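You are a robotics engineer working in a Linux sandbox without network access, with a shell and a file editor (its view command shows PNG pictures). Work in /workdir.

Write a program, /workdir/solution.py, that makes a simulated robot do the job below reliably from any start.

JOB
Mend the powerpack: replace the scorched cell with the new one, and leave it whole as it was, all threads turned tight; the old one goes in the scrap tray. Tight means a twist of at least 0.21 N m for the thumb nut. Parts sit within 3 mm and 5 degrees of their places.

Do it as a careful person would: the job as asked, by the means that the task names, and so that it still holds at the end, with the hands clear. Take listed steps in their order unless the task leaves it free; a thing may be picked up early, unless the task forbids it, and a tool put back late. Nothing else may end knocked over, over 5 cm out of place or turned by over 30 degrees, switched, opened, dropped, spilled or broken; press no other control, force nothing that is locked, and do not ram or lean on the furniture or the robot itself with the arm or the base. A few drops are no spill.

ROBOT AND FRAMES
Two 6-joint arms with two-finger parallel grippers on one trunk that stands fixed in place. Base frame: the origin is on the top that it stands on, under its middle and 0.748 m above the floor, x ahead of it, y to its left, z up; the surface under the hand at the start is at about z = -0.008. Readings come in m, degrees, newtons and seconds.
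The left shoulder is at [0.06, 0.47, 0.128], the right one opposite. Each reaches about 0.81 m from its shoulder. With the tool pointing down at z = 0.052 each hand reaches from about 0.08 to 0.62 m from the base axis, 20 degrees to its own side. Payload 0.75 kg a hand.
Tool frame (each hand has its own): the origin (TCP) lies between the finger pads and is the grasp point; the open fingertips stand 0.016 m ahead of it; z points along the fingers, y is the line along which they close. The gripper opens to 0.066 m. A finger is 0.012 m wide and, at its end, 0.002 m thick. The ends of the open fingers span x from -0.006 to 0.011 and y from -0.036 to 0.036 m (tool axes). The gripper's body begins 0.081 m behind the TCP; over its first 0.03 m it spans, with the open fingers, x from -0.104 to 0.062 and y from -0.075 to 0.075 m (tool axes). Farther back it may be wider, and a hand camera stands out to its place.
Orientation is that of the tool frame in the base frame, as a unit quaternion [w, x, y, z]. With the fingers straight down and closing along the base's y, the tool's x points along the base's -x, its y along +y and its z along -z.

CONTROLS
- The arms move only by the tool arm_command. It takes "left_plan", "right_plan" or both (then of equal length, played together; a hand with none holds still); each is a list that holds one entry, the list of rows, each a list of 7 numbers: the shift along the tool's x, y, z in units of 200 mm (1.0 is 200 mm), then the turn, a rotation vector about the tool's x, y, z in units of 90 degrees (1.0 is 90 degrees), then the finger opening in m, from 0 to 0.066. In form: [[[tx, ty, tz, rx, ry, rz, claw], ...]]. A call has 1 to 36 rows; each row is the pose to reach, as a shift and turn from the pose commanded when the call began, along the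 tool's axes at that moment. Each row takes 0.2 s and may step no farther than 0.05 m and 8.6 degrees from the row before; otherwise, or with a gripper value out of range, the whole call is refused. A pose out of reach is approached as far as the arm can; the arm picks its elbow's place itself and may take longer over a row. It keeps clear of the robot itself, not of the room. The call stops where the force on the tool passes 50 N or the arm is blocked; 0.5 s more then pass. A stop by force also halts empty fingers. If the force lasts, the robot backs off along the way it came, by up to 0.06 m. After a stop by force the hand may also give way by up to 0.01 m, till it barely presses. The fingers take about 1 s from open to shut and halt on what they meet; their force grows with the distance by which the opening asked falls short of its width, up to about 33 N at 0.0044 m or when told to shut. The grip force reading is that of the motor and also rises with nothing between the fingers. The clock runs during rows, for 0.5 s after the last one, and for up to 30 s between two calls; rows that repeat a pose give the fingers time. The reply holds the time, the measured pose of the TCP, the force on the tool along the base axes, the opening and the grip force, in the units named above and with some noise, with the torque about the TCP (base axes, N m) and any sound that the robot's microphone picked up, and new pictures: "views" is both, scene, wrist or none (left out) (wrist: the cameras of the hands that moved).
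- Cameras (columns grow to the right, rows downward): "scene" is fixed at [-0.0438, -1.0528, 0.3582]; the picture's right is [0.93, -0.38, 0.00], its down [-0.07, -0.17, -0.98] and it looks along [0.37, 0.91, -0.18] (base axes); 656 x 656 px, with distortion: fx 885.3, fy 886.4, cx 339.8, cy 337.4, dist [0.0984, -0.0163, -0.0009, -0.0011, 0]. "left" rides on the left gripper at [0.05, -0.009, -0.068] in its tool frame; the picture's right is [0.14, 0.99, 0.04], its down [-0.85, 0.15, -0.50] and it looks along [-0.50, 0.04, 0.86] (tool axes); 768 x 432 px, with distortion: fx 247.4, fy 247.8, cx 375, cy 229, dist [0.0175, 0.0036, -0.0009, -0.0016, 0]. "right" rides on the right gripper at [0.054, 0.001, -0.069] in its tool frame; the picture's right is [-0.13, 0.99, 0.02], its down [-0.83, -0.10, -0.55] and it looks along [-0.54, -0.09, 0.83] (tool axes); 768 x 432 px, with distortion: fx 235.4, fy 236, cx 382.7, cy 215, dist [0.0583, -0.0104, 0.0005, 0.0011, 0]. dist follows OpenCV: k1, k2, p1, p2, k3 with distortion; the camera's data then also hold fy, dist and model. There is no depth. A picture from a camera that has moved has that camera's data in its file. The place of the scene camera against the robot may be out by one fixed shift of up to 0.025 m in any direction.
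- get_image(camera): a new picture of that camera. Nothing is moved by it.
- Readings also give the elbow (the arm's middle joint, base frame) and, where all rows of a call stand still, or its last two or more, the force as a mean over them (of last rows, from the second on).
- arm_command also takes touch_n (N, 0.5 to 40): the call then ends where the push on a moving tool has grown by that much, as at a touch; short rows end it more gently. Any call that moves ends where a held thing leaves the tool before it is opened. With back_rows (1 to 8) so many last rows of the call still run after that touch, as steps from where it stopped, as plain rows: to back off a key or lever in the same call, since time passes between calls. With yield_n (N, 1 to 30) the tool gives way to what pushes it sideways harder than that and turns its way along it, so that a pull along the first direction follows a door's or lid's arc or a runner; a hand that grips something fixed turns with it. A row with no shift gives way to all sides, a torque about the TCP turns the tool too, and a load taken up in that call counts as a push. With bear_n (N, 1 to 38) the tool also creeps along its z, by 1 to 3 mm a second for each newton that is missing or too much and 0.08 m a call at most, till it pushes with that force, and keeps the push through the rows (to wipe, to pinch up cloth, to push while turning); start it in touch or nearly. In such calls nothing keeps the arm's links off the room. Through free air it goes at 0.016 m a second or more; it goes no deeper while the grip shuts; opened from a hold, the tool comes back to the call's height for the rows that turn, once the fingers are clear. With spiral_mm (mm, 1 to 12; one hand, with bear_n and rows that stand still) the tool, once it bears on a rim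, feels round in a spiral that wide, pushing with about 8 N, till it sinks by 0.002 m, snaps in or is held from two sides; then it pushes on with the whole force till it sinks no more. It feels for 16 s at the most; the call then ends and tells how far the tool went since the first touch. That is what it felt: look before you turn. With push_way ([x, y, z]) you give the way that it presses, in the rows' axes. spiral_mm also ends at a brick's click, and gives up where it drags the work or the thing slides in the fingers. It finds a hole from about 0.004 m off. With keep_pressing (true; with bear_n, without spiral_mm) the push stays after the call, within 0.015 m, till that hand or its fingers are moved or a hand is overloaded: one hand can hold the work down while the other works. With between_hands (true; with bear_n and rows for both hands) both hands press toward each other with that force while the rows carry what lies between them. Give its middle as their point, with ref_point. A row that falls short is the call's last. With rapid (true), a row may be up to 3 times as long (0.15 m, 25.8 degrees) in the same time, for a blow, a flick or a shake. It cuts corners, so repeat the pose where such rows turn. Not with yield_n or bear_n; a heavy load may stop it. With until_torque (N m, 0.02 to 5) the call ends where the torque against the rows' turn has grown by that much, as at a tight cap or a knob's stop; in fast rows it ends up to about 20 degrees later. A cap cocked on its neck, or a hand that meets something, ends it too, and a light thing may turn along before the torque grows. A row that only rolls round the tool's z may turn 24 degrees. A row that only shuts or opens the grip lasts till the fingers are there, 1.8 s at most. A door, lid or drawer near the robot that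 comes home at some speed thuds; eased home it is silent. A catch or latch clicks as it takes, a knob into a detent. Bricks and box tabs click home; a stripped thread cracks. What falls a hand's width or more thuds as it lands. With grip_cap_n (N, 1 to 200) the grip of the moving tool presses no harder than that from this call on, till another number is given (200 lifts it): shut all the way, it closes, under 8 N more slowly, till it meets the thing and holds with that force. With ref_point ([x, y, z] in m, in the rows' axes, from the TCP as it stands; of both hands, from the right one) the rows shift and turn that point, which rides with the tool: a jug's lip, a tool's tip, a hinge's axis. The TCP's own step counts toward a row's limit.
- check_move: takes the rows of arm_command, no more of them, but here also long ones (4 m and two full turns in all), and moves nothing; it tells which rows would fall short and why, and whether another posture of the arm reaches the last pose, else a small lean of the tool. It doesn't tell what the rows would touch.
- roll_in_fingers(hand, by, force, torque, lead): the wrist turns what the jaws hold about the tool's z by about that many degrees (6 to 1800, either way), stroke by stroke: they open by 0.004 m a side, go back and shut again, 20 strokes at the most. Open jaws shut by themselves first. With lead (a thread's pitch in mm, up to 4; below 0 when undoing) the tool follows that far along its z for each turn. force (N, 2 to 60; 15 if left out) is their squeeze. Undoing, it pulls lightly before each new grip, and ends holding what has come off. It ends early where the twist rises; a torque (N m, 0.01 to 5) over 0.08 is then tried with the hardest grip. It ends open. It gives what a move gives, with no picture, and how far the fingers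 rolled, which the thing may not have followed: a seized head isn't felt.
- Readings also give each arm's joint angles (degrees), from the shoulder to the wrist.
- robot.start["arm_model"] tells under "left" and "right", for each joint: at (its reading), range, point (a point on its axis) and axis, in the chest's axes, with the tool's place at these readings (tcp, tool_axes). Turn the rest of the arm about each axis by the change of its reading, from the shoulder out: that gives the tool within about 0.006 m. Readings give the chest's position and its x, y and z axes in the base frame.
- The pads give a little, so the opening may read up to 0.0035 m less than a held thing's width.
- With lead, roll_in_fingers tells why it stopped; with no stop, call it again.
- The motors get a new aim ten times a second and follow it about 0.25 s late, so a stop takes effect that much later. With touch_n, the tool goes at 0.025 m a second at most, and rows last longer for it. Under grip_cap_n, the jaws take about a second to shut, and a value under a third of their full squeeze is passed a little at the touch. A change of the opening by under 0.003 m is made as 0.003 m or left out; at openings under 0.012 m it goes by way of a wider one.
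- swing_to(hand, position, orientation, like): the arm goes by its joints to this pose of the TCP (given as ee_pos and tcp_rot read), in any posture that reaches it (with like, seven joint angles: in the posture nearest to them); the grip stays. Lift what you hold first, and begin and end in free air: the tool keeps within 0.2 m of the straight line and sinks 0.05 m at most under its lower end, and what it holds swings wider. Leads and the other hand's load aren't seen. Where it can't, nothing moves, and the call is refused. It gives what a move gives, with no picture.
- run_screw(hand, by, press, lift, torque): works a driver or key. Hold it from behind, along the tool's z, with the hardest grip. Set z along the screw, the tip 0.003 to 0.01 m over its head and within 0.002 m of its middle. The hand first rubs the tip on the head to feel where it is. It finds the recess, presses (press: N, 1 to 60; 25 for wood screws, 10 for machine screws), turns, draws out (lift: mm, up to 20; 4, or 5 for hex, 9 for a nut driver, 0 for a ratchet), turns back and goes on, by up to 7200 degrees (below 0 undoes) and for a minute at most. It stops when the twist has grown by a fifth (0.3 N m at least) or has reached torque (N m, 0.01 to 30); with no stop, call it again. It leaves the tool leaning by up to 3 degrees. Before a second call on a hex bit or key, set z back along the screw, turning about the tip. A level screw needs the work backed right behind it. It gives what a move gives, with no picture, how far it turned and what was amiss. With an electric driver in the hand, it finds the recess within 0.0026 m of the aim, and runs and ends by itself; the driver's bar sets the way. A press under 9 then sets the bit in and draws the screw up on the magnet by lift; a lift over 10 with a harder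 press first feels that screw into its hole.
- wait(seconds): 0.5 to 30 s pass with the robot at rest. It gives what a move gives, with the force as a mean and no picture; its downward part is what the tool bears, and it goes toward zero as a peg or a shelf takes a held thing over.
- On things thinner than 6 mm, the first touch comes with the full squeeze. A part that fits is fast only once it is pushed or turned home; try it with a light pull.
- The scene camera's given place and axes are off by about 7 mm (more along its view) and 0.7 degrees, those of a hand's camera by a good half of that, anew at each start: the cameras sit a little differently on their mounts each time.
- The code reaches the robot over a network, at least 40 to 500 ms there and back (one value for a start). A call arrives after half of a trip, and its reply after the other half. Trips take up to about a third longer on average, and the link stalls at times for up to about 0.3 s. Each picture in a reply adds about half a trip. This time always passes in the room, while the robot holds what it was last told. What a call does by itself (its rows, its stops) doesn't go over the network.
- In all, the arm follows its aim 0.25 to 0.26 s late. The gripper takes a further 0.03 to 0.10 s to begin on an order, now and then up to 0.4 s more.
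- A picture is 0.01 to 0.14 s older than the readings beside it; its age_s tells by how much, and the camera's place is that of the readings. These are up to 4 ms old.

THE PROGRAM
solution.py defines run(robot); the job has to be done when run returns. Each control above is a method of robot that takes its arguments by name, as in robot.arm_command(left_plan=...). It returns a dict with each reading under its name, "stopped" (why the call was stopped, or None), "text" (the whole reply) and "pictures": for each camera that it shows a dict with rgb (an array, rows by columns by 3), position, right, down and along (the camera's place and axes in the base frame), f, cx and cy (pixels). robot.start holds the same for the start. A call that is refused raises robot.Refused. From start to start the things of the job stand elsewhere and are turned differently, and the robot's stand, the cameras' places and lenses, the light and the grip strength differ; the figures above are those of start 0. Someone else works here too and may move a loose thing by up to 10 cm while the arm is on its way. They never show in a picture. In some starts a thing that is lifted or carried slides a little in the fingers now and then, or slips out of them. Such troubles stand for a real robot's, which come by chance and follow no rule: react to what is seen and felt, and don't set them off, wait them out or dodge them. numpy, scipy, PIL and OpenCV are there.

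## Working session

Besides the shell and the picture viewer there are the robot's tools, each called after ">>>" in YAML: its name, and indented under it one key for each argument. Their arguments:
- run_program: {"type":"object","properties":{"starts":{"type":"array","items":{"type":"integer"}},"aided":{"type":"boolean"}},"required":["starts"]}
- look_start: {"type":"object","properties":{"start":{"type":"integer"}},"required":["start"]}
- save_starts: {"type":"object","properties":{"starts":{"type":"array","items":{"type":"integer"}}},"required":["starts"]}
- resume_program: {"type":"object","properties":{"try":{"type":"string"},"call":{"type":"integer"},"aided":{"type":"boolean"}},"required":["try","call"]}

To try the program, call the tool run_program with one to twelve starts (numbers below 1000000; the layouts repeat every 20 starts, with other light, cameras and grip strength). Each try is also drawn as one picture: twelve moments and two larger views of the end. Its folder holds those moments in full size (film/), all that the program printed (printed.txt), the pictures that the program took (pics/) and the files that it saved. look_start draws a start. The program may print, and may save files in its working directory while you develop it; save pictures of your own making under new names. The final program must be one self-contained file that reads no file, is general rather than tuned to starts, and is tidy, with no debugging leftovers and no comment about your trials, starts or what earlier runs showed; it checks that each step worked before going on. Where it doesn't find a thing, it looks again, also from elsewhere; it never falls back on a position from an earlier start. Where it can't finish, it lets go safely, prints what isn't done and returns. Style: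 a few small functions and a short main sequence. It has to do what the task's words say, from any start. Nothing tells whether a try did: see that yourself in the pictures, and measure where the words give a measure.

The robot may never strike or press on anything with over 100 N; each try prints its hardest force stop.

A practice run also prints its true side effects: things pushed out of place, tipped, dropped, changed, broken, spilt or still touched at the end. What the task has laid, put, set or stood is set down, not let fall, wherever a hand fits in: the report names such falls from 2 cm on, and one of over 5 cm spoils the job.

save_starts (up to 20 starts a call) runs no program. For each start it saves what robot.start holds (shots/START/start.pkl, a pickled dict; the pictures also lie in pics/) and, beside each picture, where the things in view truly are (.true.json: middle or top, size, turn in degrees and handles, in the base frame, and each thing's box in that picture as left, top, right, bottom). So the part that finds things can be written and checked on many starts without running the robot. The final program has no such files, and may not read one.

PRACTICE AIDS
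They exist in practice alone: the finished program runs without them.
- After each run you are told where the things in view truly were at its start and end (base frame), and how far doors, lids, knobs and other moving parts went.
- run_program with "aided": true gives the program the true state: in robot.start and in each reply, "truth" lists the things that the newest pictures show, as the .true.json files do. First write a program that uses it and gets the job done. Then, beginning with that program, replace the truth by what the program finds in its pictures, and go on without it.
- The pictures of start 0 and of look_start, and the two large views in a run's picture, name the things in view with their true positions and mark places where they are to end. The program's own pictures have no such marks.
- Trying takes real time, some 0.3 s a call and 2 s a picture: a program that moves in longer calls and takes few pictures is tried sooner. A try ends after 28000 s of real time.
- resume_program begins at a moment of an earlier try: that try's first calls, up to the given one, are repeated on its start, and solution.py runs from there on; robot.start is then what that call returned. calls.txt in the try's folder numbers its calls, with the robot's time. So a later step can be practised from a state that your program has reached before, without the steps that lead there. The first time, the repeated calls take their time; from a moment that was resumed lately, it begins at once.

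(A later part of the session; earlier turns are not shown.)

```bash
cd /workdir; cat src/60_skills.py src/70_job.py
```

```text
# ---------------------------------------------------------------- handling

IN_HAND = np.array([1.5 * MM, 3 * MM, 1.5 * MM, 1 * DEG, 1.5 * DEG, 2 * DEG])
IN_SEAT = np.array([2 * MM, 2 * MM, 1.5 * MM, 0.5 * DEG, 0.5 * DEG, 10 * DEG])
PECKS = MM * np.r_[[(0, 0)], ring(1.5, corners=6), ring(2.8, corners=9)]
TIGHT = 0.45


def holds(arm, part):
    return arm.claw == 0 and abs(arm.gap / MM + 1 - HOLDS[part.kind][1] * part.size) < 3.5


def grasp(bench, arm, part):
    """Come down on the part, after a last look, and shut the fingers on it."""
    last, pack = part.T, copy(bench.pack)
    arm.claw = HOLDS[part.kind][2] * part.size * MM
    bench.travel(arm, arm.true(arm.hover(hold_on(arm, part, last), 0.042)))
    view = arm.look()
    if part in pack.parts:
        pack.stack([other for other in pack.parts if other is not part])
        shifts = lattice([0], [0], (0, 3 * MM, 6 * MM), (0, 0.26, -0.26))[:9 if part in pack.nuts else 1]
        view.match(part, [last @ flat(*shift) for shift in shifts], [pack], IN_SEAT)
    elif not view.find(part, bench.others(part)) or apart(part.T, last) > 0.012:
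        raise Trouble(f"the {part.kind} has moved")
    part.T = upright(part)
    if len(HOLDS[part.kind][3]) > 1:
        part.T = flat(*part.T[:3, 3], yaw_of(last) + wrap(yaw_of(part.T) - yaw_of(last), np.pi / 4) * (part in pack.nuts))
    hold = hold_on(arm, part, part.T)
    arm.follow([arm.hover(hold, 0.034)])
    arm.settle(hold)
    arm.dip(hold)
    if arm.hand[2, 3] > hold[2, 3] + 7 * MM:
        raise Trouble(f"the fingers do not get round the {part.kind}")
    arm.set_claw(0)
    if not holds(arm, part):
        raise Trouble(f"the fingers missed the {part.kind}")


def check_load(arm):
    """Make sure that the load is in the fingers, and see how it sits there."""
    if not holds(arm, arm.load):
        raise Trouble(f"the {arm.load.kind} has slipped out")
    view = arm.look()
    view.match(arm.load, around(arm.load.T, 2 * MM), slack=IN_HAND)
    arm.grip = inv(arm.hand) @ arm.load.T
    return view


def lift(bench, arm):
    """Raise the load slowly, and clear of the studs if it is over the pack."""
    T, pack = arm.hand @ arm.grip, bench.pack
    over = pack.distance(level(T, bench.table)[:3, 3]) < 0.01
    rise = bench.table + (STUD_TOP * pack.size + 20 if over else 40) * MM - T[2, 3]
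    if rise > 0 and over:
        arm.slide(flat(z=rise) @ arm.hand)
    elif rise > 0:
        arm.follow([arm.hover(arm.hand, rise)], 0.008)
    check_load(arm)


def set_down(arm, T, tolerance):
    """Lower the load till it rests, and let go if that is at T's height."""
    goal = T @ inv(arm.grip)
    for depth in np.arange(0, tolerance, 4 * MM):
        arm.dip(flat(z=-depth) @ goal, press=PRESS)
        if arm.rests():
            break
    if not arm.rests() or abs(arm.hand[2, 3] - goal[2, 3]) > tolerance:
        raise Trouble(f"the {arm.load.kind} does not come to rest where it should")
    arm.load.T = level(arm.hand @ arm.grip, T[2, 3])
    let_go(arm)


def let_go(arm):
    part, arm.load = arm.load, None
    arm.set_claw(HOLDS[part.kind][2] * part.size * MM if part else max(arm.gap + 0.011, 0.036))


def lay(bench, arm, T):
    bench.travel(arm, arm.true(arm.hover(T @ inv(arm.grip), 0.04)))
    check_load(arm)
    arm.follow([arm.hover(T @ inv(arm.grip), 0.03)])
    set_down(arm, T, 0.012)


def at_seat(bench, part, way):
    """The part's pose in its seat, turned as the hand faces there: for a nut, ready to turn it that way."""
    T = bench.pack.seat(part)
    bearing = bench.left.bearing(T[:3, 3])
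    roll = -way * 143 * DEG if part.kind == "nut" else wrap(yaw_of(T) + np.pi * (part.home[0] < 0) - bearing)
    return flat(*T[:3, 3], bearing + np.clip(roll, -167 * DEG, 167 * DEG))


def take(bench, arm, part):
    """Pick the part up, from the table or from the pack."""
    pack = bench.pack
    seated = part in pack.parts
    locate(bench, arm, pack if seated else part)
    room, part.T = (ROOM, at_seat(bench, part, 1)) if seated else bench.access(arm, part, part.T)
    if not room:
        raise Trouble(f"the {arm.side} hand cannot get at the {part.kind}")
    grasp(bench, arm, part)
    if seated:
        if part in pack.nuts:
            unscrew(arm, part)
        pack.stack([other for other in pack.parts if other is not part])
        bench.things.append(part)
    arm.load, arm.grip = part, inv(arm.hand) @ part.T
    lift(bench, arm)


def stroke(arm, way, height, step, **stop):
    """Turn the nut as far as the wrist goes, while the shoulder bears toward that height."""
    start = arm.steady(np.clip((height - arm.hand[2, 3]) / (3.5 * MM), -0.7, 0.3))
    end = start + (way * 157.5 * DEG - start[5]) * ROLL
    arm.play([*np.linspace(start, end, int(norm(end - start) / step) + 2), end], **stop)


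def regrip(arm, way):
    """Open, roll back by whole flats of the nut, and shut again."""
    start = arm.steady()
    flats = int((165 * DEG + way * start[5]) / (45 * DEG))
    back = [start - way * k * 22.5 * DEG * ROLL for k in range(2 * flats + 1)]
    arm.play([start] * 2 + back + back[-1:] * 2, [0, 0] + [arm.gap + 0.01] * (len(back) + 1) + [0])


def unscrew(arm, nut):
    """Turn the gripped nut off its thread, the hand rising with it."""
    thread = 6.2 * MM * nut.size
    for count, height in enumerate(arm.hand[2, 3] + np.minimum(0.9 * MM * np.arange(1, 11), thread)):
        if count:
            regrip(arm, 1)
        stroke(arm, 1, height, 23 * DEG)
    nut.T = flat(*arm.hand[:2, 3], nut.T[2, 3] + thread, yaw_of(arm.hand) + np.pi)


def twist_home(arm):
    """Turn on in small steps; True once the nut bears a twist well over the one asked for."""
    for _ in range(min(10, int((172 * DEG + arm.q[5]) / (4 * DEG)))):
        arm.play([arm.poised() - 4 * DEG * ROLL] * 3)
        if arm.reply[arm.side + "_wrist_torque"][2] > TIGHT:
            return True
    return False


def tighten(arm, lowest):
    """Screw the gripped nut down, the hand following it to that height, and let go."""
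    for height in np.maximum(arm.hand[2, 3] - 0.9 * MM * np.arange(1, 15), lowest):
        try:
            stroke(arm, -1, height, 15 * DEG, until_torque=0.3)
        except Stopped:
            if twist_home(arm):
                return let_go(arm)
        regrip(arm, -1)
    raise Trouble("the nut does not come tight")


def enter(arm, entry, bores):
    """Bring the load to where its bores meet their guides, and feel round till it sinks in."""
    for shift in PECKS:
        goal, point = flat(*shift) @ entry @ inv(arm.grip), carry(arm.grip, bores.mean(0))
        arm.follow([arm.hover(goal, 0.012)])
        arm.settle(goal, point)
        arm.dip(goal, point, PRESS)
        if len(bores) > 1 and arm.hand[2, 3] > goal[2, 3] - 5 * MM:
            arm.wiggle()
        check_load(arm)
        if (carry(entry, bores) - carry(arm.load.T, bores))[:, 2].min() > 3.2 * MM:
            return
    raise Trouble(f"the {arm.load.kind} does not slip into place")


def aim_at_seat(bench, part):
    """Hold the load over its seat and return the seat's pose as it is seen from there."""
    arm, pack = bench.left, bench.pack
    over = flat(z=((STUD_TOP - part.home[1]) * pack.size + 28) * MM)
    bench.travel(arm, over @ at_seat(bench, part, -1) @ inv(arm.grip))
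    view = check_load(arm)
    if part not in pack.layers:
        view.match(pack, around(pack.T, 3 * MM), [part])
        pack.T = upright(pack)
    return at_seat(bench, part, -1)


def mount(bench, part):
    """Fetch the part and slip it into its seat; a nut is left in the fingers, at the start of its thread."""
    arm, pack = bench.left, bench.pack
    locate(bench, arm, pack)
    take(bench, arm, part)
    seat = aim_at_seat(bench, part)
    depth, guide = 96 * (part.kind == "hood"), 27.5 if part.kind == "cell" else STUD_TOP
    bores = np.array([(x, 0, depth) for x in (STUDS if part in pack.layers else [0])]) * MM * pack.size
    entry = flat(z=(guide - depth - part.home[1]) * MM * pack.size) @ seat
    if part.kind in ("hood", "cell"):
        arm.settle(level(seat, arm.load.T[2, 3] - 5 * MM) @ inv(arm.grip), arm.grip[:3, 3])
        arm.slide(flat(z=0.02) @ entry @ inv(arm.grip))
    enter(arm, entry, bores)
    if part not in pack.nuts:
        arm.slide(flat(z=8 * MM) @ seat @ inv(arm.grip))
        set_down(arm, seat, 4.5 * MM)
    arm.load = None
    bench.things.remove(part)
    pack.stack(pack.parts + [part])


def free_hand(bench, arm):
    """After a mishap, lay aside what the hand still holds, or see where its load has got to."""
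    part, pack = arm.load, bench.pack
    if part and holds(arm, part):
        lift(bench, arm)
        return lay(bench, arm, bench.spot(part, [arm]))
    if arm.claw == 0:
        let_go(arm)
    if part:
        part.T = level(arm.hand @ arm.grip, bench.table)
        if part.home and apart(part.T, pack.seat(part)) < 0.008:
            bench.things.remove(part)
            pack.stack(pack.parts + [part])
        else:
            locate(bench, arm, part)


# ---------------------------------------------------------------- the job

def work_place(bench):
    """The nearest place for the pack where the left hand has room to work on all of it."""
    arm, pack, ghost = bench.left, bench.pack, copy(bench)
    ghost.pack = copy(pack)
    reaches = [(pack.layers[3], 0, 0.17), (pack.layers[0], 0, 0), *product(pack.cells[::5], [0], (0.15, 0)),
               *product(pack.nuts, [0], [0.06]), *product(pack.nuts, np.linspace(-1, 1, 7), [0])]

    def room(T):
        ghost.pack.T = T
        hands = (flat(z=z) @ hold_on(arm, part, at_seat(ghost, part, way)) for part, way, z in reaches)
        gap = least(bench.hand_room(arm, hand, pack) for hand in hands)
        return gap and min(gap, *(bench.floor_room(pack, between(pack.T, T, k / 4)) * (2 - k / 4) for k in range(1, 5)))

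    shifts = lattice(0.02 * np.arange(-6, 7), 0.02 * np.arange(-4, 10), [0], 15 * DEG * np.arange(-4, 5))
    shifts = shifts[np.argsort(norm(shifts * (1, 1, 1, 0.08), axis=1))]
    return roomiest((flat(x, y) @ pack.T @ flat(yaw=turn) for x, y, _, turn in shifts), room)


def slide_pack(bench, T):
    """Slide the pack along the table by its handle; it is too heavy to be lifted."""
    arm, pack = bench.left, bench.pack
    for _ in range(3):
        locate(bench, arm, pack)
        if norm(gap_between(pack.T, T) * (1, 1, 0, 0, 0, 0.1)) < 0.014:
            return
        grasp(bench, arm, pack)
        arm.slide(level(T, pack.T[2, 3] + 8 * MM) @ inv(pack.T) @ arm.hand)
        arm.dip(hold_on(arm, pack, T))
        let_go(arm)
        pack.T = level(T, pack.T[2, 3])
    raise Trouble("the pack does not slide to its place")


def bring_pack_into_reach(bench):
    slide_pack(bench, work_place(bench))


def put_pack_back(bench):
    slide_pack(bench, bench.origin)


def take_off(bench, part, *helpers):
    if part in bench.pack.parts:
        place = bench.spot(part, [bench.left, *helpers])
        take(bench, bench.left, part)
        lay(bench, bench.left, place)


def scrap_old_cell(bench):
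    def in_tray(arm):
        places = (bench.access(arm, old, bench.tray.T @ flat(x, 0, 3 * MM), bench.tray) for x in (0, 0.025, -0.025))
        return max(places, key=lambda place: min(place[0], ROOM))

    old = bench.old = bench.old or find_scorched(bench)
    old.kind = "old cell"
    arm = max(bench.arms, key=lambda arm: min(in_tray(arm)[0], ROOM))
    if arm is bench.right:
        take_off(bench, old, arm)
    take(bench, arm, old)
    locate(bench, arm, bench.tray)
    lay(bench, arm, in_tray(arm)[1])
    locate(bench, arm, bench.tray)
    if bench.tray.distance(old.world((0, 0, 0.01))):
        raise Trouble("the old cell is not in the tray")


def fit_new_cell(bench):
    new = bench.new
    new.home = bench.old.home
    arm = max(bench.arms, key=lambda arm: min(bench.access(arm, new, new.T)[0], ROOM / 2))
    if new in bench.things and arm is bench.right:
        take(bench, arm, new)
        lay(bench, arm, bench.spot(new, bench.arms[::-1]))
    put_on(bench, new)


def put_on(bench, part):
    arm, pack = bench.left, bench.pack
    if part not in pack.parts:
        mount(bench, part)
    if part in pack.nuts:
        if not holds(arm, part):
            locate(bench, arm, pack)
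            part.T = at_seat(bench, part, -1)
            grasp(bench, arm, part)
        tighten(arm, hold_on(arm, part, pack.seat(part))[2, 3])


def clear_hands(bench):
    bench.park(*bench.arms)


def attempt(bench, step, *parts):
    """Do a step, beginning it anew after a mishap; True once it has worked."""
    for _ in range(5):
        try:
            for arm in bench.arms:
                free_hand(bench, arm)
            step(bench, *parts)
            return True
        except (Trouble, bench.left.robot.Refused) as trouble:
            print(f"{title(step, *parts)}: {trouble}")
    return False


def title(step, *parts):
    return " ".join(step.__name__.split("_") + [part.kind for part in parts])


def run(robot):
    bench = Bench(robot)
    nuts, layers = bench.pack.nuts, bench.pack.layers
    steps = [(survey,), (bring_pack_into_reach,),
             *[(take_off, part) for part in nuts + layers[::-1]],
             (scrap_old_cell,), (fit_new_cell,),
             *[(put_on, part) for part in layers + nuts[::-1]],
             (put_pack_back,), (clear_hands,)]
    while steps and attempt(bench, *steps[0]):
        del steps[0]
    if steps:
        print("Not done:", ", ".join(title(*step) for step in steps))
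```

```bash
cd /workdir; ls dev; cat dev/go.sh dev/build.sh dev/tracing.py dev/ed.py dev/lg.sh dev/log.sh dev/c.py dev/ov.py; cat solution.py
```

```text
__pycache__
a1.py
a2.py
a3.py
a4.py
a5.py
a6.py
a7.py
a8.py
arm0.py
build.sh
c.py
calls.py
common.py
ed.py
exp15.py
exp18.py
exp20.py
fit2.py
go.sh
l.py
lg.sh
log.sh
mend.py
ortho.py
ov.py
peek.py
rec.py
shapefit.py
show.py
sv.py
t1.py
t2.py
t3.py
t4.py
t5.py
t6.py
tracing.py
vis0.py
# go.sh [RUN STEP] [stop] : write the dev solution
sh /workdir/dev/build.sh; cd /workdir
A=""; if [ -n "$2" ]; then D=$(basename $(ls -d runs/$1* | head -1)); A=",resume=('$D',$2)"; [ -n "$3" ] && A="$A,stop=$3"; grep "STEP $2 " runs/$D/log.txt; fi
printf "import sys; sys.path.insert(0,'/workdir/dev')\nimport tracing\ndef run(robot): tracing.run(robot$A)\n" > solution.py
cd /workdir && cat src/*.py > dev/mend.py
"""dev only: tracing wrapper round mend"""
import mend,pickle,numpy as np,cv2,os,time,functools,sys
from rec import Rec
from sv import draw
np.set_printoptions(precision=1,suppress=True,linewidth=250)
U=np.repeat([1e-3,np.pi/180],3);R=None;depth=[0]
def fmt(x):
    if isinstance(x,np.ndarray):return str(mend.twist(x)/U if x[2,2]>0 else np.r_[x[:3,3]*1e3,np.degrees(np.arctan2(-x[0,1],x[1,1]))]) if x.shape==(4,4) else str(x) if x.size<30 else '..'
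    if isinstance(x,mend.Body):return x.kind
    if isinstance(x,mend.Arm):return x.side
    if isinstance(x,(float,np.floating)):return f'{x:.3f}'
    return str(x) if isinstance(x,(int,str,bool,np.bool_)) else ''
def log(*a):R.log(' '*depth[0],*a)
def hook(owner,name,after=None,before=True):
    f=getattr(owner,name,None)
    if f is None:return
    @functools.wraps(f)
    def g(*a,**k):
        if before:log('>',name,*map(fmt,a),f't{R.t:.0f}')
        depth[0]+=1
        try:r=f(*a,**k)
        except mend.Trouble as e:
            if not hasattr(e,'told'):log('TROUBLE in',name,e);e.told=1
            raise
        finally:depth[0]-=1
        if after:
            s=after(r,*a,**k)
            if s:log(name,s)
        return r
    setattr(owner,name,g)
NAMES={'pack':'base','old cell':'scorch','tray':'tray','nut':'nut'}
def truth(b):
    ts=[t for t in R.truth_now if NAMES.get(b.kind,b.kind) in t['name']]
    if not ts:return ''
    t=min(ts,key=lambda t:np.linalg.norm(t['centre'][:2]-b.T[:2,3]))
    return f"err{(b.T[:3,3]-np.r_[t['centre'][:2],t['foot_top_z'][0]])*1e3} tilt{t['tilt']}"
def install(robot):
    global R
    R=Rec(robot);os.makedirs('ov',exist_ok=True);quiet=[0]
    look=mend.Arm.look
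    def look2(a):
        v=look(a);v.n=R.npic;v.truth=R.truth_now
        pickle.dump(dict(T=v.T,q=v.q,gap=v.gap,hand=a.hand,side=a.side,truth=v.truth,pic={k:x for k,x in v.picture.items() if k!='rgb'},png=cv2.imencode('.png',v.picture['rgb'])[1]),open(f'ov/{v.n}.pkl','wb'));return v
    mend.Arm.look=look2
    match=mend.View.match
    def match2(v,b,guesses,others=(),*a,**k):
        T0=b.T;s=match(v,b,guesses,others,*a,**k)
        if not hasattr(v,'im'):v.im=v.picture['rgb'].copy()
        if s or not quiet[0]:
            draw(v.im,v,b,(0,255,0) if s else (255,0,255),others);cv2.imwrite(f'ov/{v.n}.jpg',v.im[:,:,::-1],[1,92])
        if not quiet[0]:
            log('match',b.kind,f'{s:.2f} c{v.colour_share(b,others):.2f}','d',mend.twist(np.linalg.inv(T0)@b.T)/U,truth(b))
            with open(f'ov/{v.n}.pkl','ab') as f:pickle.dump((b,T0,guesses,others,a,k,s),f)
        return s
    mend.View.match=match2
    for n in('calibrate','discover'):
        def mk(f):
            def g(*a,**k):
                quiet[0]=1
                try:return f(*a,**k)
                finally:quiet[0]=0
            return g
        setattr(mend,n,mk(getattr(mend,n)))
    hook(mend,'adjust',lambda r,a,p,s,m:f'{a.side} {r}',False)
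    hook(mend,'calibrate',lambda r,a,p,*k:f'{a.errors[:6]/U[3]} {a.errors[6:12]*1e3} {a.errors[12:]/U[3]} s{p.size:.3f} {fmt(p.T)} {truth(p)} '+str([round(t["size"][0]/.22,3) for t in R.truth_now if 'base' in t['name']]),False)
    hook(mend,'discover',lambda r,B,b,v:f'{b.kind} {fmt(b.T)}',False)
    hook(mend,'place_camera',lambda r,a,v:f'{a.mount[:3,3]*1e3} given {(np.linalg.inv(a.read_pose(R.start))@mend.camera_pose(R.start["pictures"][a.side]))[:3,3]*1e3}',False)
    err=lambda r,a,G,p=(0,0,0),*x,**k:f'{mend.gap_between(G@mend.pose(p),a.hand@mend.pose(p))/U} lag{(a.aim-a.q)[1]/U[3]:.2f}'
    hook(mend.Arm,'dip',err,False);hook(mend.Arm,'slide',err,False)
    hook(mend.Arm,'wiggle',lambda r,a:fmt(a.hand),False)
    hook(mend.Arm,'set_claw',lambda r,a,o:not o and f'gap {a.gap}',False)
    hook(mend.Bench,'spot',lambda r,*a:fmt(r),False)
    hook(mend,'find_scorched',lambda r,*a:str(r.home),False)
    hook(mend,'stroke',lambda r,a,*x,**k:f'{fmt(a.hand)} gap {a.gap} lag{(a.aim-a.q)/U[3]}',False)
    hook(mend,'twist_home',lambda r,a,*x,**k:f'{r} {a.reply["left_wrist_torque"]} {fmt(a.hand)} gap {a.gap} lag{(a.aim-a.q)/U[3]}',False)
    for n in('locate','grasp','lay','enter','lift','set_down'):hook(mend,n)
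    return R
def run(robot,resume=None,stop=99):
    R=install(robot);att=mend.attempt;k=[-1];first=0
    if resume:
        first=resume[1];R.n,R.npic,bench=pickle.load(open(f'/workdir/runs/{resume[0]}/state{first}.pkl','rb'))
        for a in bench.arms:a.robot=R
        B=mend.Bench;init=B.__init__;B.__init__=lambda s,r:s.__dict__.update(bench.__dict__)
    def attempt(bench,step,*a):
        k[0]+=1
        if k[0]<first:return True
        for x in bench.arms:x.robot=None
        if bench.clutter is not None:bench.clutter=bench.clutter.astype('float32')
        pickle.dump((R.n,R.npic,bench),open(f'state{k[0]}.pkl','wb'))
        for x in bench.arms:x.robot=R
        if k[0]>=stop:return True
        log('=== STEP',k[0],step.__name__,*map(fmt,a),f't{R.t:.0f} cpu{time.process_time():.0f}');return att(bench,step,*a)
    mend.attempt=attempt
    mend.run(R);log('END',f't{R.t:.0f} cpu{time.process_time():.0f}')
import glob
def sub(a,b):
    fs=[f for f in glob.glob('/workdir/src/*.py') if a in open(f).read()]
    assert len(fs)==1,(fs,a)
    s=open(fs[0]).read();assert s.count(a)==1,(fs,a,s.count(a));open(fs[0],'w').write(s.replace(a,b))
def cut(a,z,b):
    """replace from a up to (not including) z"""
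    fs=[f for f in glob.glob('/workdir/src/*.py') if a in open(f).read()]
    assert len(fs)==1,(fs,a)
    s=open(fs[0]).read();assert s.count(a)==1,a;i=s.index(a);j=s.index(z,i+1) if z else len(s);open(fs[0],'w').write(s[:i]+b+s[j:])
# lg.sh RUN [from step] [to step]
sh /workdir/dev/log.sh $1 ${4:-140} | awk -v a=${2:-1} -v b=${3:-99} '/=== STEP/{s=$5} s>=a&&s<=b' | grep -v "> l[oia]\|> set_down\|> grasp\|> enter"
cat /workdir/runs/$1*/log.txt | sed -E 's/([0-9]\.[0-9]{4})[0-9]+/\1/g; s/ +/ /g; s/\[ /[/g; s/, / /g' | cut -c1-${2:-250}
import sys,pickle,glob,numpy as np
np.set_printoptions(precision=3,suppress=True,linewidth=200)
f=open(glob.glob(f'/workdir/runs/{sys.argv[1]}*/calls.pkl')[0],'rb');a,b=map(int,sys.argv[2:4]);s=(sys.argv+['left'])[4]
while 1:
    try:n,p,name,k,r=pickle.load(f)
    except EOFError:break
    if a<=n<=b and name!='get_image':
        pl=k.get(s+'_plan',[[[]]])[0]
        print(n,name[:3],len(pl),np.array(pl[-1]),r['time_s'],r[s+'_ee_pos'],r[s+'_joint angles'],'F',r[s+'_wrist_force'],r[s+'_wrist_torque'],r[s+'_finger_gap'])
import sys,glob,pickle,os
from sv import *
d=glob.glob(f'/workdir/runs/{sys.argv[1]}*')[0];ims=[];A=sys.argv[2:];crop='c' in A;raw='r' in A
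for n in [a for a in A if a.isdigit()]:
    im=cv2.imread(f'{d}/ov/{n}.jpg') if os.path.exists(f'{d}/ov/{n}.jpg') and not raw else cv2.imdecode(pickle.load(open(f'{d}/ov/{n}.pkl','rb'))['png'],1)[:,:,::-1]
    im=im[:,:,::-1].copy()
    if crop:im=cv2.resize(im[110:326,231:519],(576,432),interpolation=cv2.INTER_CUBIC)
    cv2.putText(im,n,(5,25),0,.8,(255,255,0),2);ims.append(im)
montage(ims,min(len(ims),3 if len(ims)!=4 else 2),(576 if len(ims)<5 else 480) if crop else 768 if len(ims)<3 else 600)
import sys; sys.path.insert(0,'/workdir/dev')
import tracing
def run(robot): tracing.run(robot,resume=('028_start17',2))
```

View /workdir/start0/pics/000_scene.png

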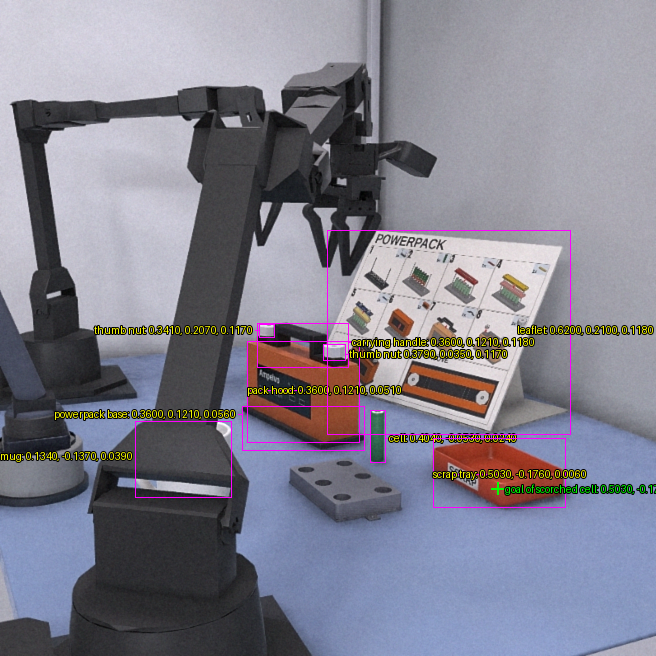

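```bash
cd /workdir; ls runs runs/030_start17; cat dev/rec.py dev/sv.py dev/l.py dev/t5.py; cd dev; python l.py
```

```text
runs:
002_start0
003_start0
003_start1
003_start7
004_start0
004_start1
005_start0
005_start1
006_start0
006_start1
007_start0
007_start1
008_start0
009_start0
010_start0
011_start0
012_start0
013_start0
014_start0
015_start0
016_start0
017_start0
018_start0
019_start0
020_start0
021_start0
022_start0
023_start0
024_start20
024_start21
024_start22
024_start23
024_start24
024_start25
024_start26
024_start27
024_start28
024_start29
025_start26
025_start30
025_start31
025_start32
025_start33
025_start34
025_start35
025_start36
025_start37
025_start38
025_start39
026_start11
026_start17
027_start17
028_start17
029_start17
030_start17

runs/030_start17:
calls.pkl
calls.txt
film
film.png
log.txt
ov
pics
printed.txt
solution.py
state10.pkl
state2.pkl
state3.pkl
state4.pkl
state5.pkl
state6.pkl
state7.pkl
state8.pkl
state9.pkl
"""dev only: records calls and replies"""
import pickle, numpy as np, time
np.set_printoptions(precision=2,suppress=True,linewidth=200)
class Rec:
    def __init__(s,robot):
        s.r=robot;s.start=robot.start;s.Refused=robot.Refused;s.n=0;s.npic=0;s.f=open('calls.pkl','wb');s.truth={};s.logf=open('log.txt','w');s.last=robot.start;s.t=0;s.truth_now=[]
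    def log(s,*a):
        print(f'[{s.n} p{s.npic}]',*a,file=s.logf,flush=True)
    def __getattr__(s,name):
        def call(**k):
            s.n+=1
            try: r=getattr(s.r,name)(**k)
            except s.Refused as e:
                s.log('REFUSED',name,e);raise
            if r.get('pictures'):s.npic+=1;s.truth_now=r.get('truth') or []
            s.last=r;s.t=r.get('time_s',s.t)
            pickle.dump((s.n,s.npic,name,k,{a:b for a,b in r.items() if a!='pictures'}),s.f);s.f.flush()
            extra=[l for l in r['text'].split('\n') if not l.startswith(('left_','right_','chest','time_s','left joints','right joints','taken','head'))]
            extra=[l for l in extra if not l.startswith("stops so far")]
            if r.get("stopped") or (extra and name!='check_move'):s.log(name,'STOP' if r.get('stopped') else '',' | '.join(extra) or r.get('stopped'))
            return r
        return call
import glob,pickle,cv2,numpy as np
np.set_printoptions(precision=3,suppress=True,linewidth=190)
def survey(i):
    st,out=pickle.load(open(sorted(glob.glob(f'/workdir/runs/02[45]_start{20+i}/survey.pkl'))[-1],'rb'))
    T={}
    for t in st['truth']+[t for o in out for t in o[4]]:T[t['name']]=t
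    return st,out,T
def montage(ims,cols,w=384,path='/tmp/a.png'):
    ims=[np.dstack([i]*3) if i.ndim==2 else i for i in ims]
    ims=[cv2.resize(np.clip(i,0,255).astype('uint8'),(w,w*ims[0].shape[0]//ims[0].shape[1]),interpolation=cv2.INTER_AREA) for i in ims]
    while len(ims)%cols:ims.append(ims[0]*0)
    cv2.imwrite(path,np.vstack([np.hstack(ims[k:k+cols]) for k in range(0,len(ims),cols)])[:,:,::-1])
def draw(im,v,b,col=(0,255,0),others=()):
    p,_=b.outline(v.eye,3/v.focal[0]);p=b.world(p);p=p[v.shows(p,[b,*others])]
    for x,y in v.project(p):im[int(round(y)),int(round(x))]=col;im[int(round(y))+1,int(round(x))]=col
from sv import *
for i in range(20):
    st,out,T=survey(i)
    s=f'{i:2d} '
    for n in ('powerpack base','cell','scrap tray','leaflet','mug'):
        if n in T:
            t=T[n];c=np.array(t['centre']);s+=f"{n[-4:]} {c[0]:.2f},{c[1]:.2f} y{t['yaw']:.0f}"+(f" L{np.hypot(c[0]-.06,c[1]-.47):.2f} R{np.hypot(c[0]-.06,c[1]+.47):.2f}" if n not in('leaflet','mug') else '')+' | '
    print(s)
print(T.keys());print(T['leaflet']);print(st['arm_model']['left']['range'])
# offline check of calibrate/discover/carve on the old surveys
from sv import *
from mend import *
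import time,sys,types,sv
for i in map(int,sys.argv[1:]):
    st,out,T=sv.survey(i);B=Bench(types.SimpleNamespace(start=st));V={'left':[],'right':[]};t0=time.time()
    for side,q,gap,pic,_ in out:v=View(pic);v.q,v.gap=q,gap;V[side].append(v)
    p=B.pack;p.T=flat(.3,.05);B.things=[p]
    try:
        for a in B.arms:
            m=a.mount;place_camera(a,V[a.side]);print(i,a.side,(a.mount-m)[:3,3]/MM,end=' ')
            for s in(True,False):calibrate(a,p,V[a.side],a is B.left,s)
            print(a.errors[:6]/DEG,time.time()-t0)
        W=[a.place(v) for a in B.arms for v in V[a.side]];B.new.size=p.size
        for b in(B.tray,B.new):discover(B,b,W);print(b.kind,b.T[:2,3],T['cell' if b is B.new else 'scrap tray']['centre'],time.time()-t0)
        B.carve(W);print(twist(work_place(B)),twist(p.T),time.time()-t0)
    except Trouble as e:print(e)
 0 base 0.36,0.12 y-78 L0.46 R0.66 | cell 0.40,-0.05 y66 L0.63 R0.54 | tray 0.50,-0.18 y-84 L0.78 R0.53 | flet 0.62,0.21 y-72 | mug 0.13,-0.14 y141 | 
 1 base 0.18,0.02 y-90 L0.47 R0.50 | cell 0.35,-0.13 y-136 L0.67 R0.45 | tray 0.34,0.03 y-36 L0.52 R0.57 | flet 0.56,0.12 y-80 | mug 0.10,-0.24 y159 | 
 2 base 0.26,0.17 y-61 L0.36 R0.67 | cell 0.17,0.05 y-28 L0.44 R0.53 | tray 0.39,-0.04 y-27 L0.60 R0.54 | flet 0.60,0.12 y-83 | mug 0.04,-0.24 y-134 | 
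 3 base 0.29,0.14 y-103 L0.41 R0.65 | cell 0.22,-0.34 y164 L0.82 R0.21 | tray 0.32,-0.15 y146 L0.68 R0.41 | flet 0.52,0.00 y-84 | mug -0.10,-0.23 y162 | 
 4 base 0.28,0.26 y-46 L0.30 R0.76 | cell 0.30,0.12 y135 L0.42 R0.63 | tray 0.23,-0.03 y1 L0.52 R0.47 | flet 0.56,0.02 y-111 | mug -0.02,-0.13 y163 | 
 5 base 0.19,0.16 y-20 L0.33 R0.65 | cell 0.22,-0.06 y176 L0.55 R0.44 | tray 0.33,-0.12 y12 L0.64 R0.45 | flet 0.53,0.06 y-82 | mug -0.03,-0.23 y143 | 
 6 base 0.20,0.10 y-30 L0.40 R0.59 | cell 0.06,-0.05 y154 L0.52 R0.42 | tray 0.18,-0.07 y141 L0.56 R0.42 | flet 0.44,0.05 y-89 | mug -0.13,-0.24 y-141 | 
 7 base 0.16,0.02 y-114 L0.46 R0.50 | cell 0.32,0.11 y-150 L0.44 R0.63 | tray 0.32,-0.16 y-97 L0.68 R0.41 | flet 0.50,0.13 y-101 | mug -0.05,-0.19 y-112 | 
 8 base 0.31,0.10 y-65 L0.45 R0.62 | cell 0.20,-0.23 y117 L0.71 R0.28 | tray 0.14,0.04 y92 L0.44 R0.52 | flet 0.51,0.03 y-92 | mug -0.05,-0.17 y-179 | 
 9 base 0.36,0.07 y-145 L0.50 R0.62 | cell 0.20,0.05 y156 L0.45 R0.54 | tray 0.40,-0.16 y-121 L0.71 R0.47 | flet 0.60,0.11 y-87 | mug 0.04,-0.21 y-131 | 
10 base 0.25,0.07 y-140 L0.44 R0.58 | cell 0.21,-0.12 y169 L0.60 R0.38 | tray 0.22,-0.21 y-92 L0.70 R0.30 | flet 0.47,0.01 y-97 | mug -0.10,-0.17 y-175 | 
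11 base 0.17,0.13 y-126 L0.36 R0.61 | cell 0.24,-0.13 y9 L0.63 R0.38 | tray 0.30,-0.23 y-91 L0.74 R0.34 | flet 0.48,0.10 y-101 | mug -0.08,-0.21 y-164 | 
12 base 0.29,0.14 y-10 L0.41 R0.65 | cell 0.05,-0.29 y-134 L0.77 R0.18 | tray 0.27,-0.02 y93 L0.53 R0.49 | flet 0.56,-0.07 y-88 | mug -0.02,-0.23 y-170 | 
13 base 0.13,0.12 y-102 L0.36 R0.59 | cell 0.14,-0.07 y95 L0.55 R0.41 | tray 0.41,-0.20 y-74 L0.76 R0.44 | flet 0.46,0.14 y-94 | mug 0.04,-0.24 y-113 | 
14 base 0.40,0.13 y-124 L0.48 R0.69 | cell 0.11,0.01 y-130 L0.47 R0.48 | tray 0.43,-0.19 y-88 L0.75 R0.46 | flet 0.62,-0.08 y-85 | mug 0.04,-0.18 y-148 | 
15 base 0.30,0.04 y-110 L0.49 R0.56 | cell 0.10,-0.27 y-74 L0.74 R0.20 | tray 0.16,0.11 y-100 L0.37 R0.59 | flet 0.53,0.10 y-89 | mug -0.08,-0.19 y-167 | 
16 base 0.33,0.00 y-135 L0.54 R0.54 | cell 0.16,-0.24 y-138 L0.72 R0.25 | tray 0.39,-0.18 y-103 L0.72 R0.44 | flet 0.60,-0.05 y-93 | mug 0.01,-0.26 y-175 | 
17 base 0.32,-0.01 y-98 L0.54 R0.53 | cell 0.07,-0.29 y7 L0.76 R0.18 | tray 0.18,-0.03 y123 L0.51 R0.46 | flet 0.58,-0.00 y-96 | mug -0.02,-0.24 y174 | 
18 base 0.24,0.08 y-30 L0.43 R0.58 | cell 0.15,-0.20 y156 L0.67 R0.28 | tray 0.42,-0.13 y-58 L0.70 R0.49 | flet 0.59,0.08 y-87 | mug 0.02,-0.16 y-138 | 
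19 base 0.41,0.09 y-130 L0.51 R0.66 | cell 0.29,0.09 y145 L0.45 R0.60 | tray 0.40,-0.19 y-65 L0.74 R0.44 | flet 0.62,-0.06 y-94 | mug 0.10,-0.23 y149 | 
dict_keys(['powerpack base', 'cell', 'pack hood', 'carrying handle', 'thumb nut', 'pack scrap', 'scrap tray', 'leaflet', 'mug'])
{'name': 'leaflet', 'centre': [0.624, -0.061, 0.14], 'size': [0.443, 0.203, 0.28], 'yaw': -94.0, 'tilt': 0, 'foot_top_z': [0.0, 0.28]}
[[-175.0, 175.0], [-104.0, 70.0], [0.0, 0.0], [2.0, 178.0], [-175.0, 175.0], [-105.0, 126.0], [-175.0, 175.0]]
```

```bash
cd /workdir; sh dev/lg.sh 030 2 99 150 | head -220
```

```text
[80 p33] === STEP 2 take_off nut t0 cpu1
[80 p33] spot [320. 470. -6.9 0. 0. 0. ]
[82 p34] match pack 0.73 c0.78 d [-0.2 1.2 0.1 0.5 0. 0. ] err[-2.2 -1. 3.2] tilt0
[84 p35] match nut 0.76 c1.00 d [-1.1 0.5 1.9 0.1 -0.2 9.4] err[-3.6 -1. 4.6] tilt0
[93 p35] dip [-0.9 2. -1.7 -0.2 -0.4 -0.2] lag-0.23
[94 p35] set_claw gap 0.0279
[95 p35] stroke [297.9 11.1 139.3 93.6] gap 0.0279 lag[-0.1 -2.1 -0.1 0.1 0.1 0.4]
[97 p35] stroke [294.2 11.8 138.7 93.3] gap 0.0279 lag[-0.3 -2.2 -0.5 -0.3 -0.2 0.5]
[99 p35] stroke [294.3 10. 139.6 93.3] gap 0.03 lag[-0.4 -2.2 -0.5 -0.3 0.3 0.4]
[101 p35] stroke [294.1 9.9 140.6 93.5] gap 0.0298 lag[-0.4 -2.2 -0.4 -0.3 0.2 0.2]
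[103 p35] stroke [294.6 9.7 142. 93.4] gap 0.0279 lag[-0.4 -2.1 -0.4 -0.3 0.4 0.3]
[105 p35] stroke [294.5 9.9 142. 93.6] gap 0.0279 lag[-0.5 -2.2 -0.5 -0.1 0.4 0. ]
[107 p35] stroke [295.1 10.3 145.8 93.7] gap 0.0279 lag[-0.4 -2.1 -0.1 -0.1 -0.1 0.1]
[109 p35] stroke [294.4 10. 144.5 93.4] gap 0.0277 lag[-0.4 -2.1 -0.5 -0.3 0.4 0.3]
[111 p35] stroke [294.4 10.7 145.1 93.4] gap 0.0279 lag[-0.3 -1.9 -0.5 -0.4 0.1 0.4]
[113 p35] stroke [294.3 10.1 146.3 93.3] gap 0.0279 lag[-0.4 -1.3 -0.3 -0.3 0.1 0.4]
[114 p35] slide [-0.7 2.3 -3.8 0.5 0.1 0. ] lag-0.48
[115 p36] match nut 0.65 c1.00 d [1.1 0.1 -1.3 -0.1 -0.6 -2.6] err[-4.6 -1.3 3.9] tilt1
[118 p37] match nut 0.55 c1.00 d [0.9 0.2 -1. 0.3 -1.4 -0.7] err[0.1 -0.1 4.7] tilt8
[120 p37] dip [-3. -0.4 -1.3 0.1 -0.1 0.2] lag0.69
[121 p37] === STEP 3 take_off nut t362 cpu4
[121 p37] spot [380. 455. -6.9 0. 0. 0. ]
[124 p38] match pack 0.73 c0.86 d [0.7 -1.1 -1.2 0.4 0.2 -1.2] err[-2.5 -2.1 2. ] tilt0
[126 p39] match nut 0.82 c1.00 d [0. -1.8 4.5 0.1 -0.3 0.7] err[-3.1 -1.9 4. ] tilt0
[133 p39] dip [-0.9 0.1 -1.6 -0.1 -0.2 -0.2] lag0.01
[134 p39] set_claw gap 0.0277
[135 p39] stroke [280.5 199.2 140.7 105.6] gap 0.0277 lag[0. -1.4 -0.1 0.1 0.1 0.2]
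[137 p39] stroke [280.3 199.6 141.5 105.3] gap 0.0279 lag[0. -1.3 -0.3 0.1 0.1 0.4]
[139 p39] stroke [280.3 199.8 142.2 105.4] gap 0.0279 lag[-0. -1.5 -0.2 0.2 0.1 0.3]
[141 p39] stroke [280.1 199.8 142.7 105.3] gap 0.0279 lag[-0. -1.4 -0.3 0.1 0.1 0.4]
[143 p39] stroke [280. 199.6 143.2 105.6] gap 0.0279 lag[-0. -1.4 -0.3 0.1 0.1 0.1]
[145 p39] stroke [280. 199.7 143.4 105.4] gap 0.0279 lag[0. -1.5 -0.3 0. 0.2 0.3]
[147 p39] stroke [279.9 200.1 144. 105.6] gap 0.0277 lag[-0. -1.4 -0.4 0.1 0.2 0.1]
[149 p39] stroke [279.9 200.1 144.5 105.6] gap 0.0277 lag[0.1 -1.4 -0.4 0. 0.2 0.3]
[151 p39] stroke [279.9 199.7 144.8 105.6] gap 0.0277 lag[-0. -1.5 -0.4 0.1 0.4 0.1]
[153 p39] stroke [279.9 200. 145.3 105.6] gap 0.0277 lag[0.1 -1.5 -0.4 -0. 0.3 0.3]
[154 p39] slide [-2.1 3. -4.9 0.5 0.3 -0. ] lag-1.72
[155 p40] match nut 0.58 c1.00 d [-0.6 0.3 -3.8 0.3 -1.4 0. ] err[-3.4 -0.5 2.3] tilt1
[157 p41] match nut 0.60 c1.00 d [0. 0.1 -2.5 -0.1 1. -0.2] err[-0.8 -1.1 3.1] tilt4
[159 p41] dip [-1.1 1.9 -1.2 0. 0.2 0.2] lag0.87
[160 p41] === STEP 4 take_off handle t503 cpu7
[160 p41] spot [520. 440. -6.9 0. 0. -30. ]
[162 p42] match pack 0.78 c0.79 d [-1.9 0.6 1.1 0.3 -0.1 -0. ] err[-3. -0.8 3.1] tilt0
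[164 p43] match handle 0.78 c0.87 d [-0.3 -0. -0.2 0.1 -0.4 0.1] err[-3.9 -0.4 1.8] tilt0
[174 p43] dip [-1.6 2.9 -1.1 -1.3 -0.5 -0. ] lag-0.02
[175 p43] set_claw gap 0.025
[176 p43] slide [-1.6 3.3 -6.1 0.7 0.4 -0. ] lag-2.19
[177 p44] match handle 0.61 c0.87 d [-0.3 -0.6 -0.1 -0.3 -1.4 -0.1] err[-3.4 -0.3 2.7] tilt0
[179 p45] match handle 0.59 c0.87 d [0.4 0.1 -0.1 0.1 0.1 0. ] err[-2.8 -0.9 8.2] tilt4
[181 p45] dip [-1. 1.6 -1.9 0.1 0.1 -0.1] lag0.91
[182 p45] === STEP 5 take_off hood t556 cpu9
[182 p45] spot [360. 380. -6.9 0. 0. 0. ]
[184 p46] match pack 0.88 c1.00 d [-0.1 0.1 -0.3 -0.1 -0.1 -0.2] err[-3.8 -0.5 2.8] tilt0
[186 p47] match hood 0.91 c0.48 d [1. 0.1 -0. -0. 0.2 0.1] err[-3.5 -2.4 2.5] tilt0
[195 p47] dip [-0.3 1. -0.8 -1. -0.5 0.1] lag-0.10
[196 p47] set_claw gap 0.0596
[197 p47] slide [-2.2 2. -5.9 0.7 0.4 -0.1] lag-0.17
[198 p48] match hood 0.73 c1.00 d [-0.2 1. -0.1 0.5 3.7 0.1] err[-2.2 -3.2 11. ] tilt5
[200 p49] match hood 0.86 c1.00 d [-5.2 -0.4 0. -0.3 0.1 0. ] err[4.1 -2.7 16.8] tilt7
[202 p49] dip [-6.2 2.5 -0.8 -0. 0. 0.2] lag1.05
[203 p49] === STEP 6 take_off board t612 cpu11
[203 p49] spot [100. 230. -6.9 0. 0. 0. ]
[205 p50] match pack 0.71 c0.62 d [-0.3 0.1 1. -0.2 0.4 0.1] err[-3.5 -1. 3.8] tilt0
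[207 p51] match board 0.75 c0.69 d [-0. -0.3 -0.8 -0.5 -0. 0. ] err[-3.4 -0.8 2.7] tilt0
[218 p51] dip [-1.6 2.2 -1.6 0. -0.3 -0.1] lag-0.08
[219 p51] set_claw gap 0.042
[220 p51] slide [-3. 3.3 -5.8 0.8 0.7 -0.2] lag-2.30
[221 p52] match board 0.64 c0.50 d [-0. -0.3 -0.1 -0.6 -4.6 -0.2] err[-3.7 -1.4 8. ] tilt3
[223 p53] match board 0.68 c0.57 d [-0. -0. 0.1 0.1 -0.1 -0.1] err[-4. -2.9 8.6] tilt9
[225 p53] dip [0.4 -2.1 3.5 -1.2 -0.2 0.2] lag1.82
[226 p53] === STEP 7 take_off pad t669 cpu14
[226 p53] spot [100. 155. -6.9 0. 0. 0. ]
[228 p54] match pack 0.90 c1.00 d [-1.6 -0.8 0.1 0. 0.4 0.1] err[-4. -0.3 3.8] tilt0
[230 p55] match pad 0.88 c1.00 d [1.6 0. -0.7 -0.1 0.7 0. ] err[-3.9 -2.8 2.1] tilt0
[239 p55] dip [-2.3 2.3 0.3 -0.6 -0.4 -0.1] lag-0.04
[240 p55] set_claw gap 0.0376
[241 p55] slide [-1.4 3.5 -5.6 0.8 0.4 0. ] lag-2.24
[242 p56] match pad 0.93 c1.00 d [2.2 -0.3 -0.7 0.1 -1.1 -0.1] err[-2.5 -3.2 2.6] tilt1
[243 p56] arm_command STOP stopped in row 8 (left hand): the held thing left the tool; the commanded pose is now the measured one
[244 p56] TROUBLE in lay stopped in row 8 (left hand): the held thing left the tool; the commanded pose is now the measured one
[247 p57] match pad 0.51 c0.70 d [48.7 -51.3 0.3 -0.5 0. -6.3] err[-17.8 -10.3 3.4] tilt90
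[249 p58] match pad 0.46 c0.55 d [-12.5 7.7 0.2 0. 0. -0. ] err[-15.4 4.2 3.6] tilt90
[249 p58] === STEP 8 take_off bar t720 cpu18
[249 p58] spot [400. 215. -6.9 0. 0. -90. ]
[251 p59] match pack 0.90 c1.00 d [-1.5 -0.5 0.4 0.3 0.4 -0.1] err[-3.7 0.3 4.3] tilt0
[253 p60] match bar 0.90 c1.00 d [1. 0.2 -0.8 -0.2 0.4 -0.1] err[-3.9 -1.6 2.9] tilt0
[257 p60] dip [0.3 0.3 -0.2 -0.2 0.1 0.1] lag-0.17
[258 p60] set_claw gap 0.0378
[259 p60] slide [-1.6 2.9 -5.7 0.7 0.4 -0.2] lag-2.30
[260 p61] match bar 0.93 c0.76 d [2. 0.7 -1.2 0. -1.9 0.2] err[-2.9 -3.4 5. ] tilt1
[262 p62] match bar 0.93 c0.78 d [-0.1 0. 0. 0.1 -0. 0. ] err[-2.6 -4.3 8.7] tilt5
[264 p62] dip [-0.1 -0. -1.7 -0. 0.1 -0.1] lag0.76
[265 p62] === STEP 9 scrap_old_cell t758 cpu22
[267 p63] match pack 0.60 c1.00 d [-1.1 0.2 -0.9 -0.1 0.1 -0.2] err[-4.1 -0.5 3.3] tilt0
[272 p65] find_scorched (np.float64(12.5) 10)
[274 p66] match pack 0.59 c1.00 d [0.4 0.3 -0.3 -0.1 -0. 0.1] err[-3.6 -1. 3. ] tilt0
[276 p67] match old cell 0.50 c0.99 d [-0.1 -0.3 -0.5 0.2 0. -2.5] err[-3.7 -1.3 2.2] tilt0
[280 p67] dip [0.4 0.5 -1.1 -0. -0.2 -0.3] lag-0.31
[281 p67] set_claw gap 0.0181
[282 p67] slide [-0.1 1.6 -3.7 0.6 0.4 0. ] lag-2.08
[283 p68] match old cell 0.50 c1.00 d [2.7 0.7 -3. -0.7 -0.2 -0.3] err[-3.6 -1.6 -0.7] tilt3
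[285 p69] match tray 0.69 c0.67 d [7.9 -2.6 -6.7 -0. 0.4 -0.4] err[-4.5 -4.3 -3.6] tilt0
[287 p70] match old cell 0.68 c1.00 d [2.3 0.9 -0.8 0.7 -1.5 0.1] err[-2.4 -6.9 0.8] tilt7
[289 p70] dip [-0.8 1. 3.8 -0.7 -0.3 0.3] lag1.46
[292 p71] match tray 0.68 c0.55 d [3.6 -2.9 -6.2 0.3 -0.6 0.3] err[-4.9 -9.1 -9.8] tilt0
[292 p71] === STEP 10 fit_new_cell t821 cpu25
[294 p72] match pack 0.60 c1.00 d [-0. -0.3 0.1 -0.1 0. 0. ] err[-3.7 -1. 3.1] tilt0
[294 p72] TROUBLE in locate there is no room for the hand
[296 p73] match pack 0.61 c1.00 d [-0.5 -0.1 -0.1 0. 0. -0. ] err[-3.7 -0.5 3. ] tilt0
[296 p73] TROUBLE in locate there is no room for the hand
[298 p74] match pack 0.61 c1.00 d [0. 0. 0.1 0. 0. 0. ] err[-3.7 -0.5 3.1] tilt0
[298 p74] TROUBLE in locate there is no room for the hand
[300 p75] match pack 0.60 c1.00 d [0.5 0.1 -0. -0. -0.1 -0.1] err[-3.7 -1.1 3.1] tilt0
[300 p75] TROUBLE in locate there is no room for the hand
[302 p76] match pack 0.60 c1.00 d [0. -0.3 0.1 -0.1 -0. -0.1] err[-3.9 -0.9 3.2] tilt0
[302 p76] TROUBLE in locate there is no room for the hand
[302 p76] END t834 cpu28
```

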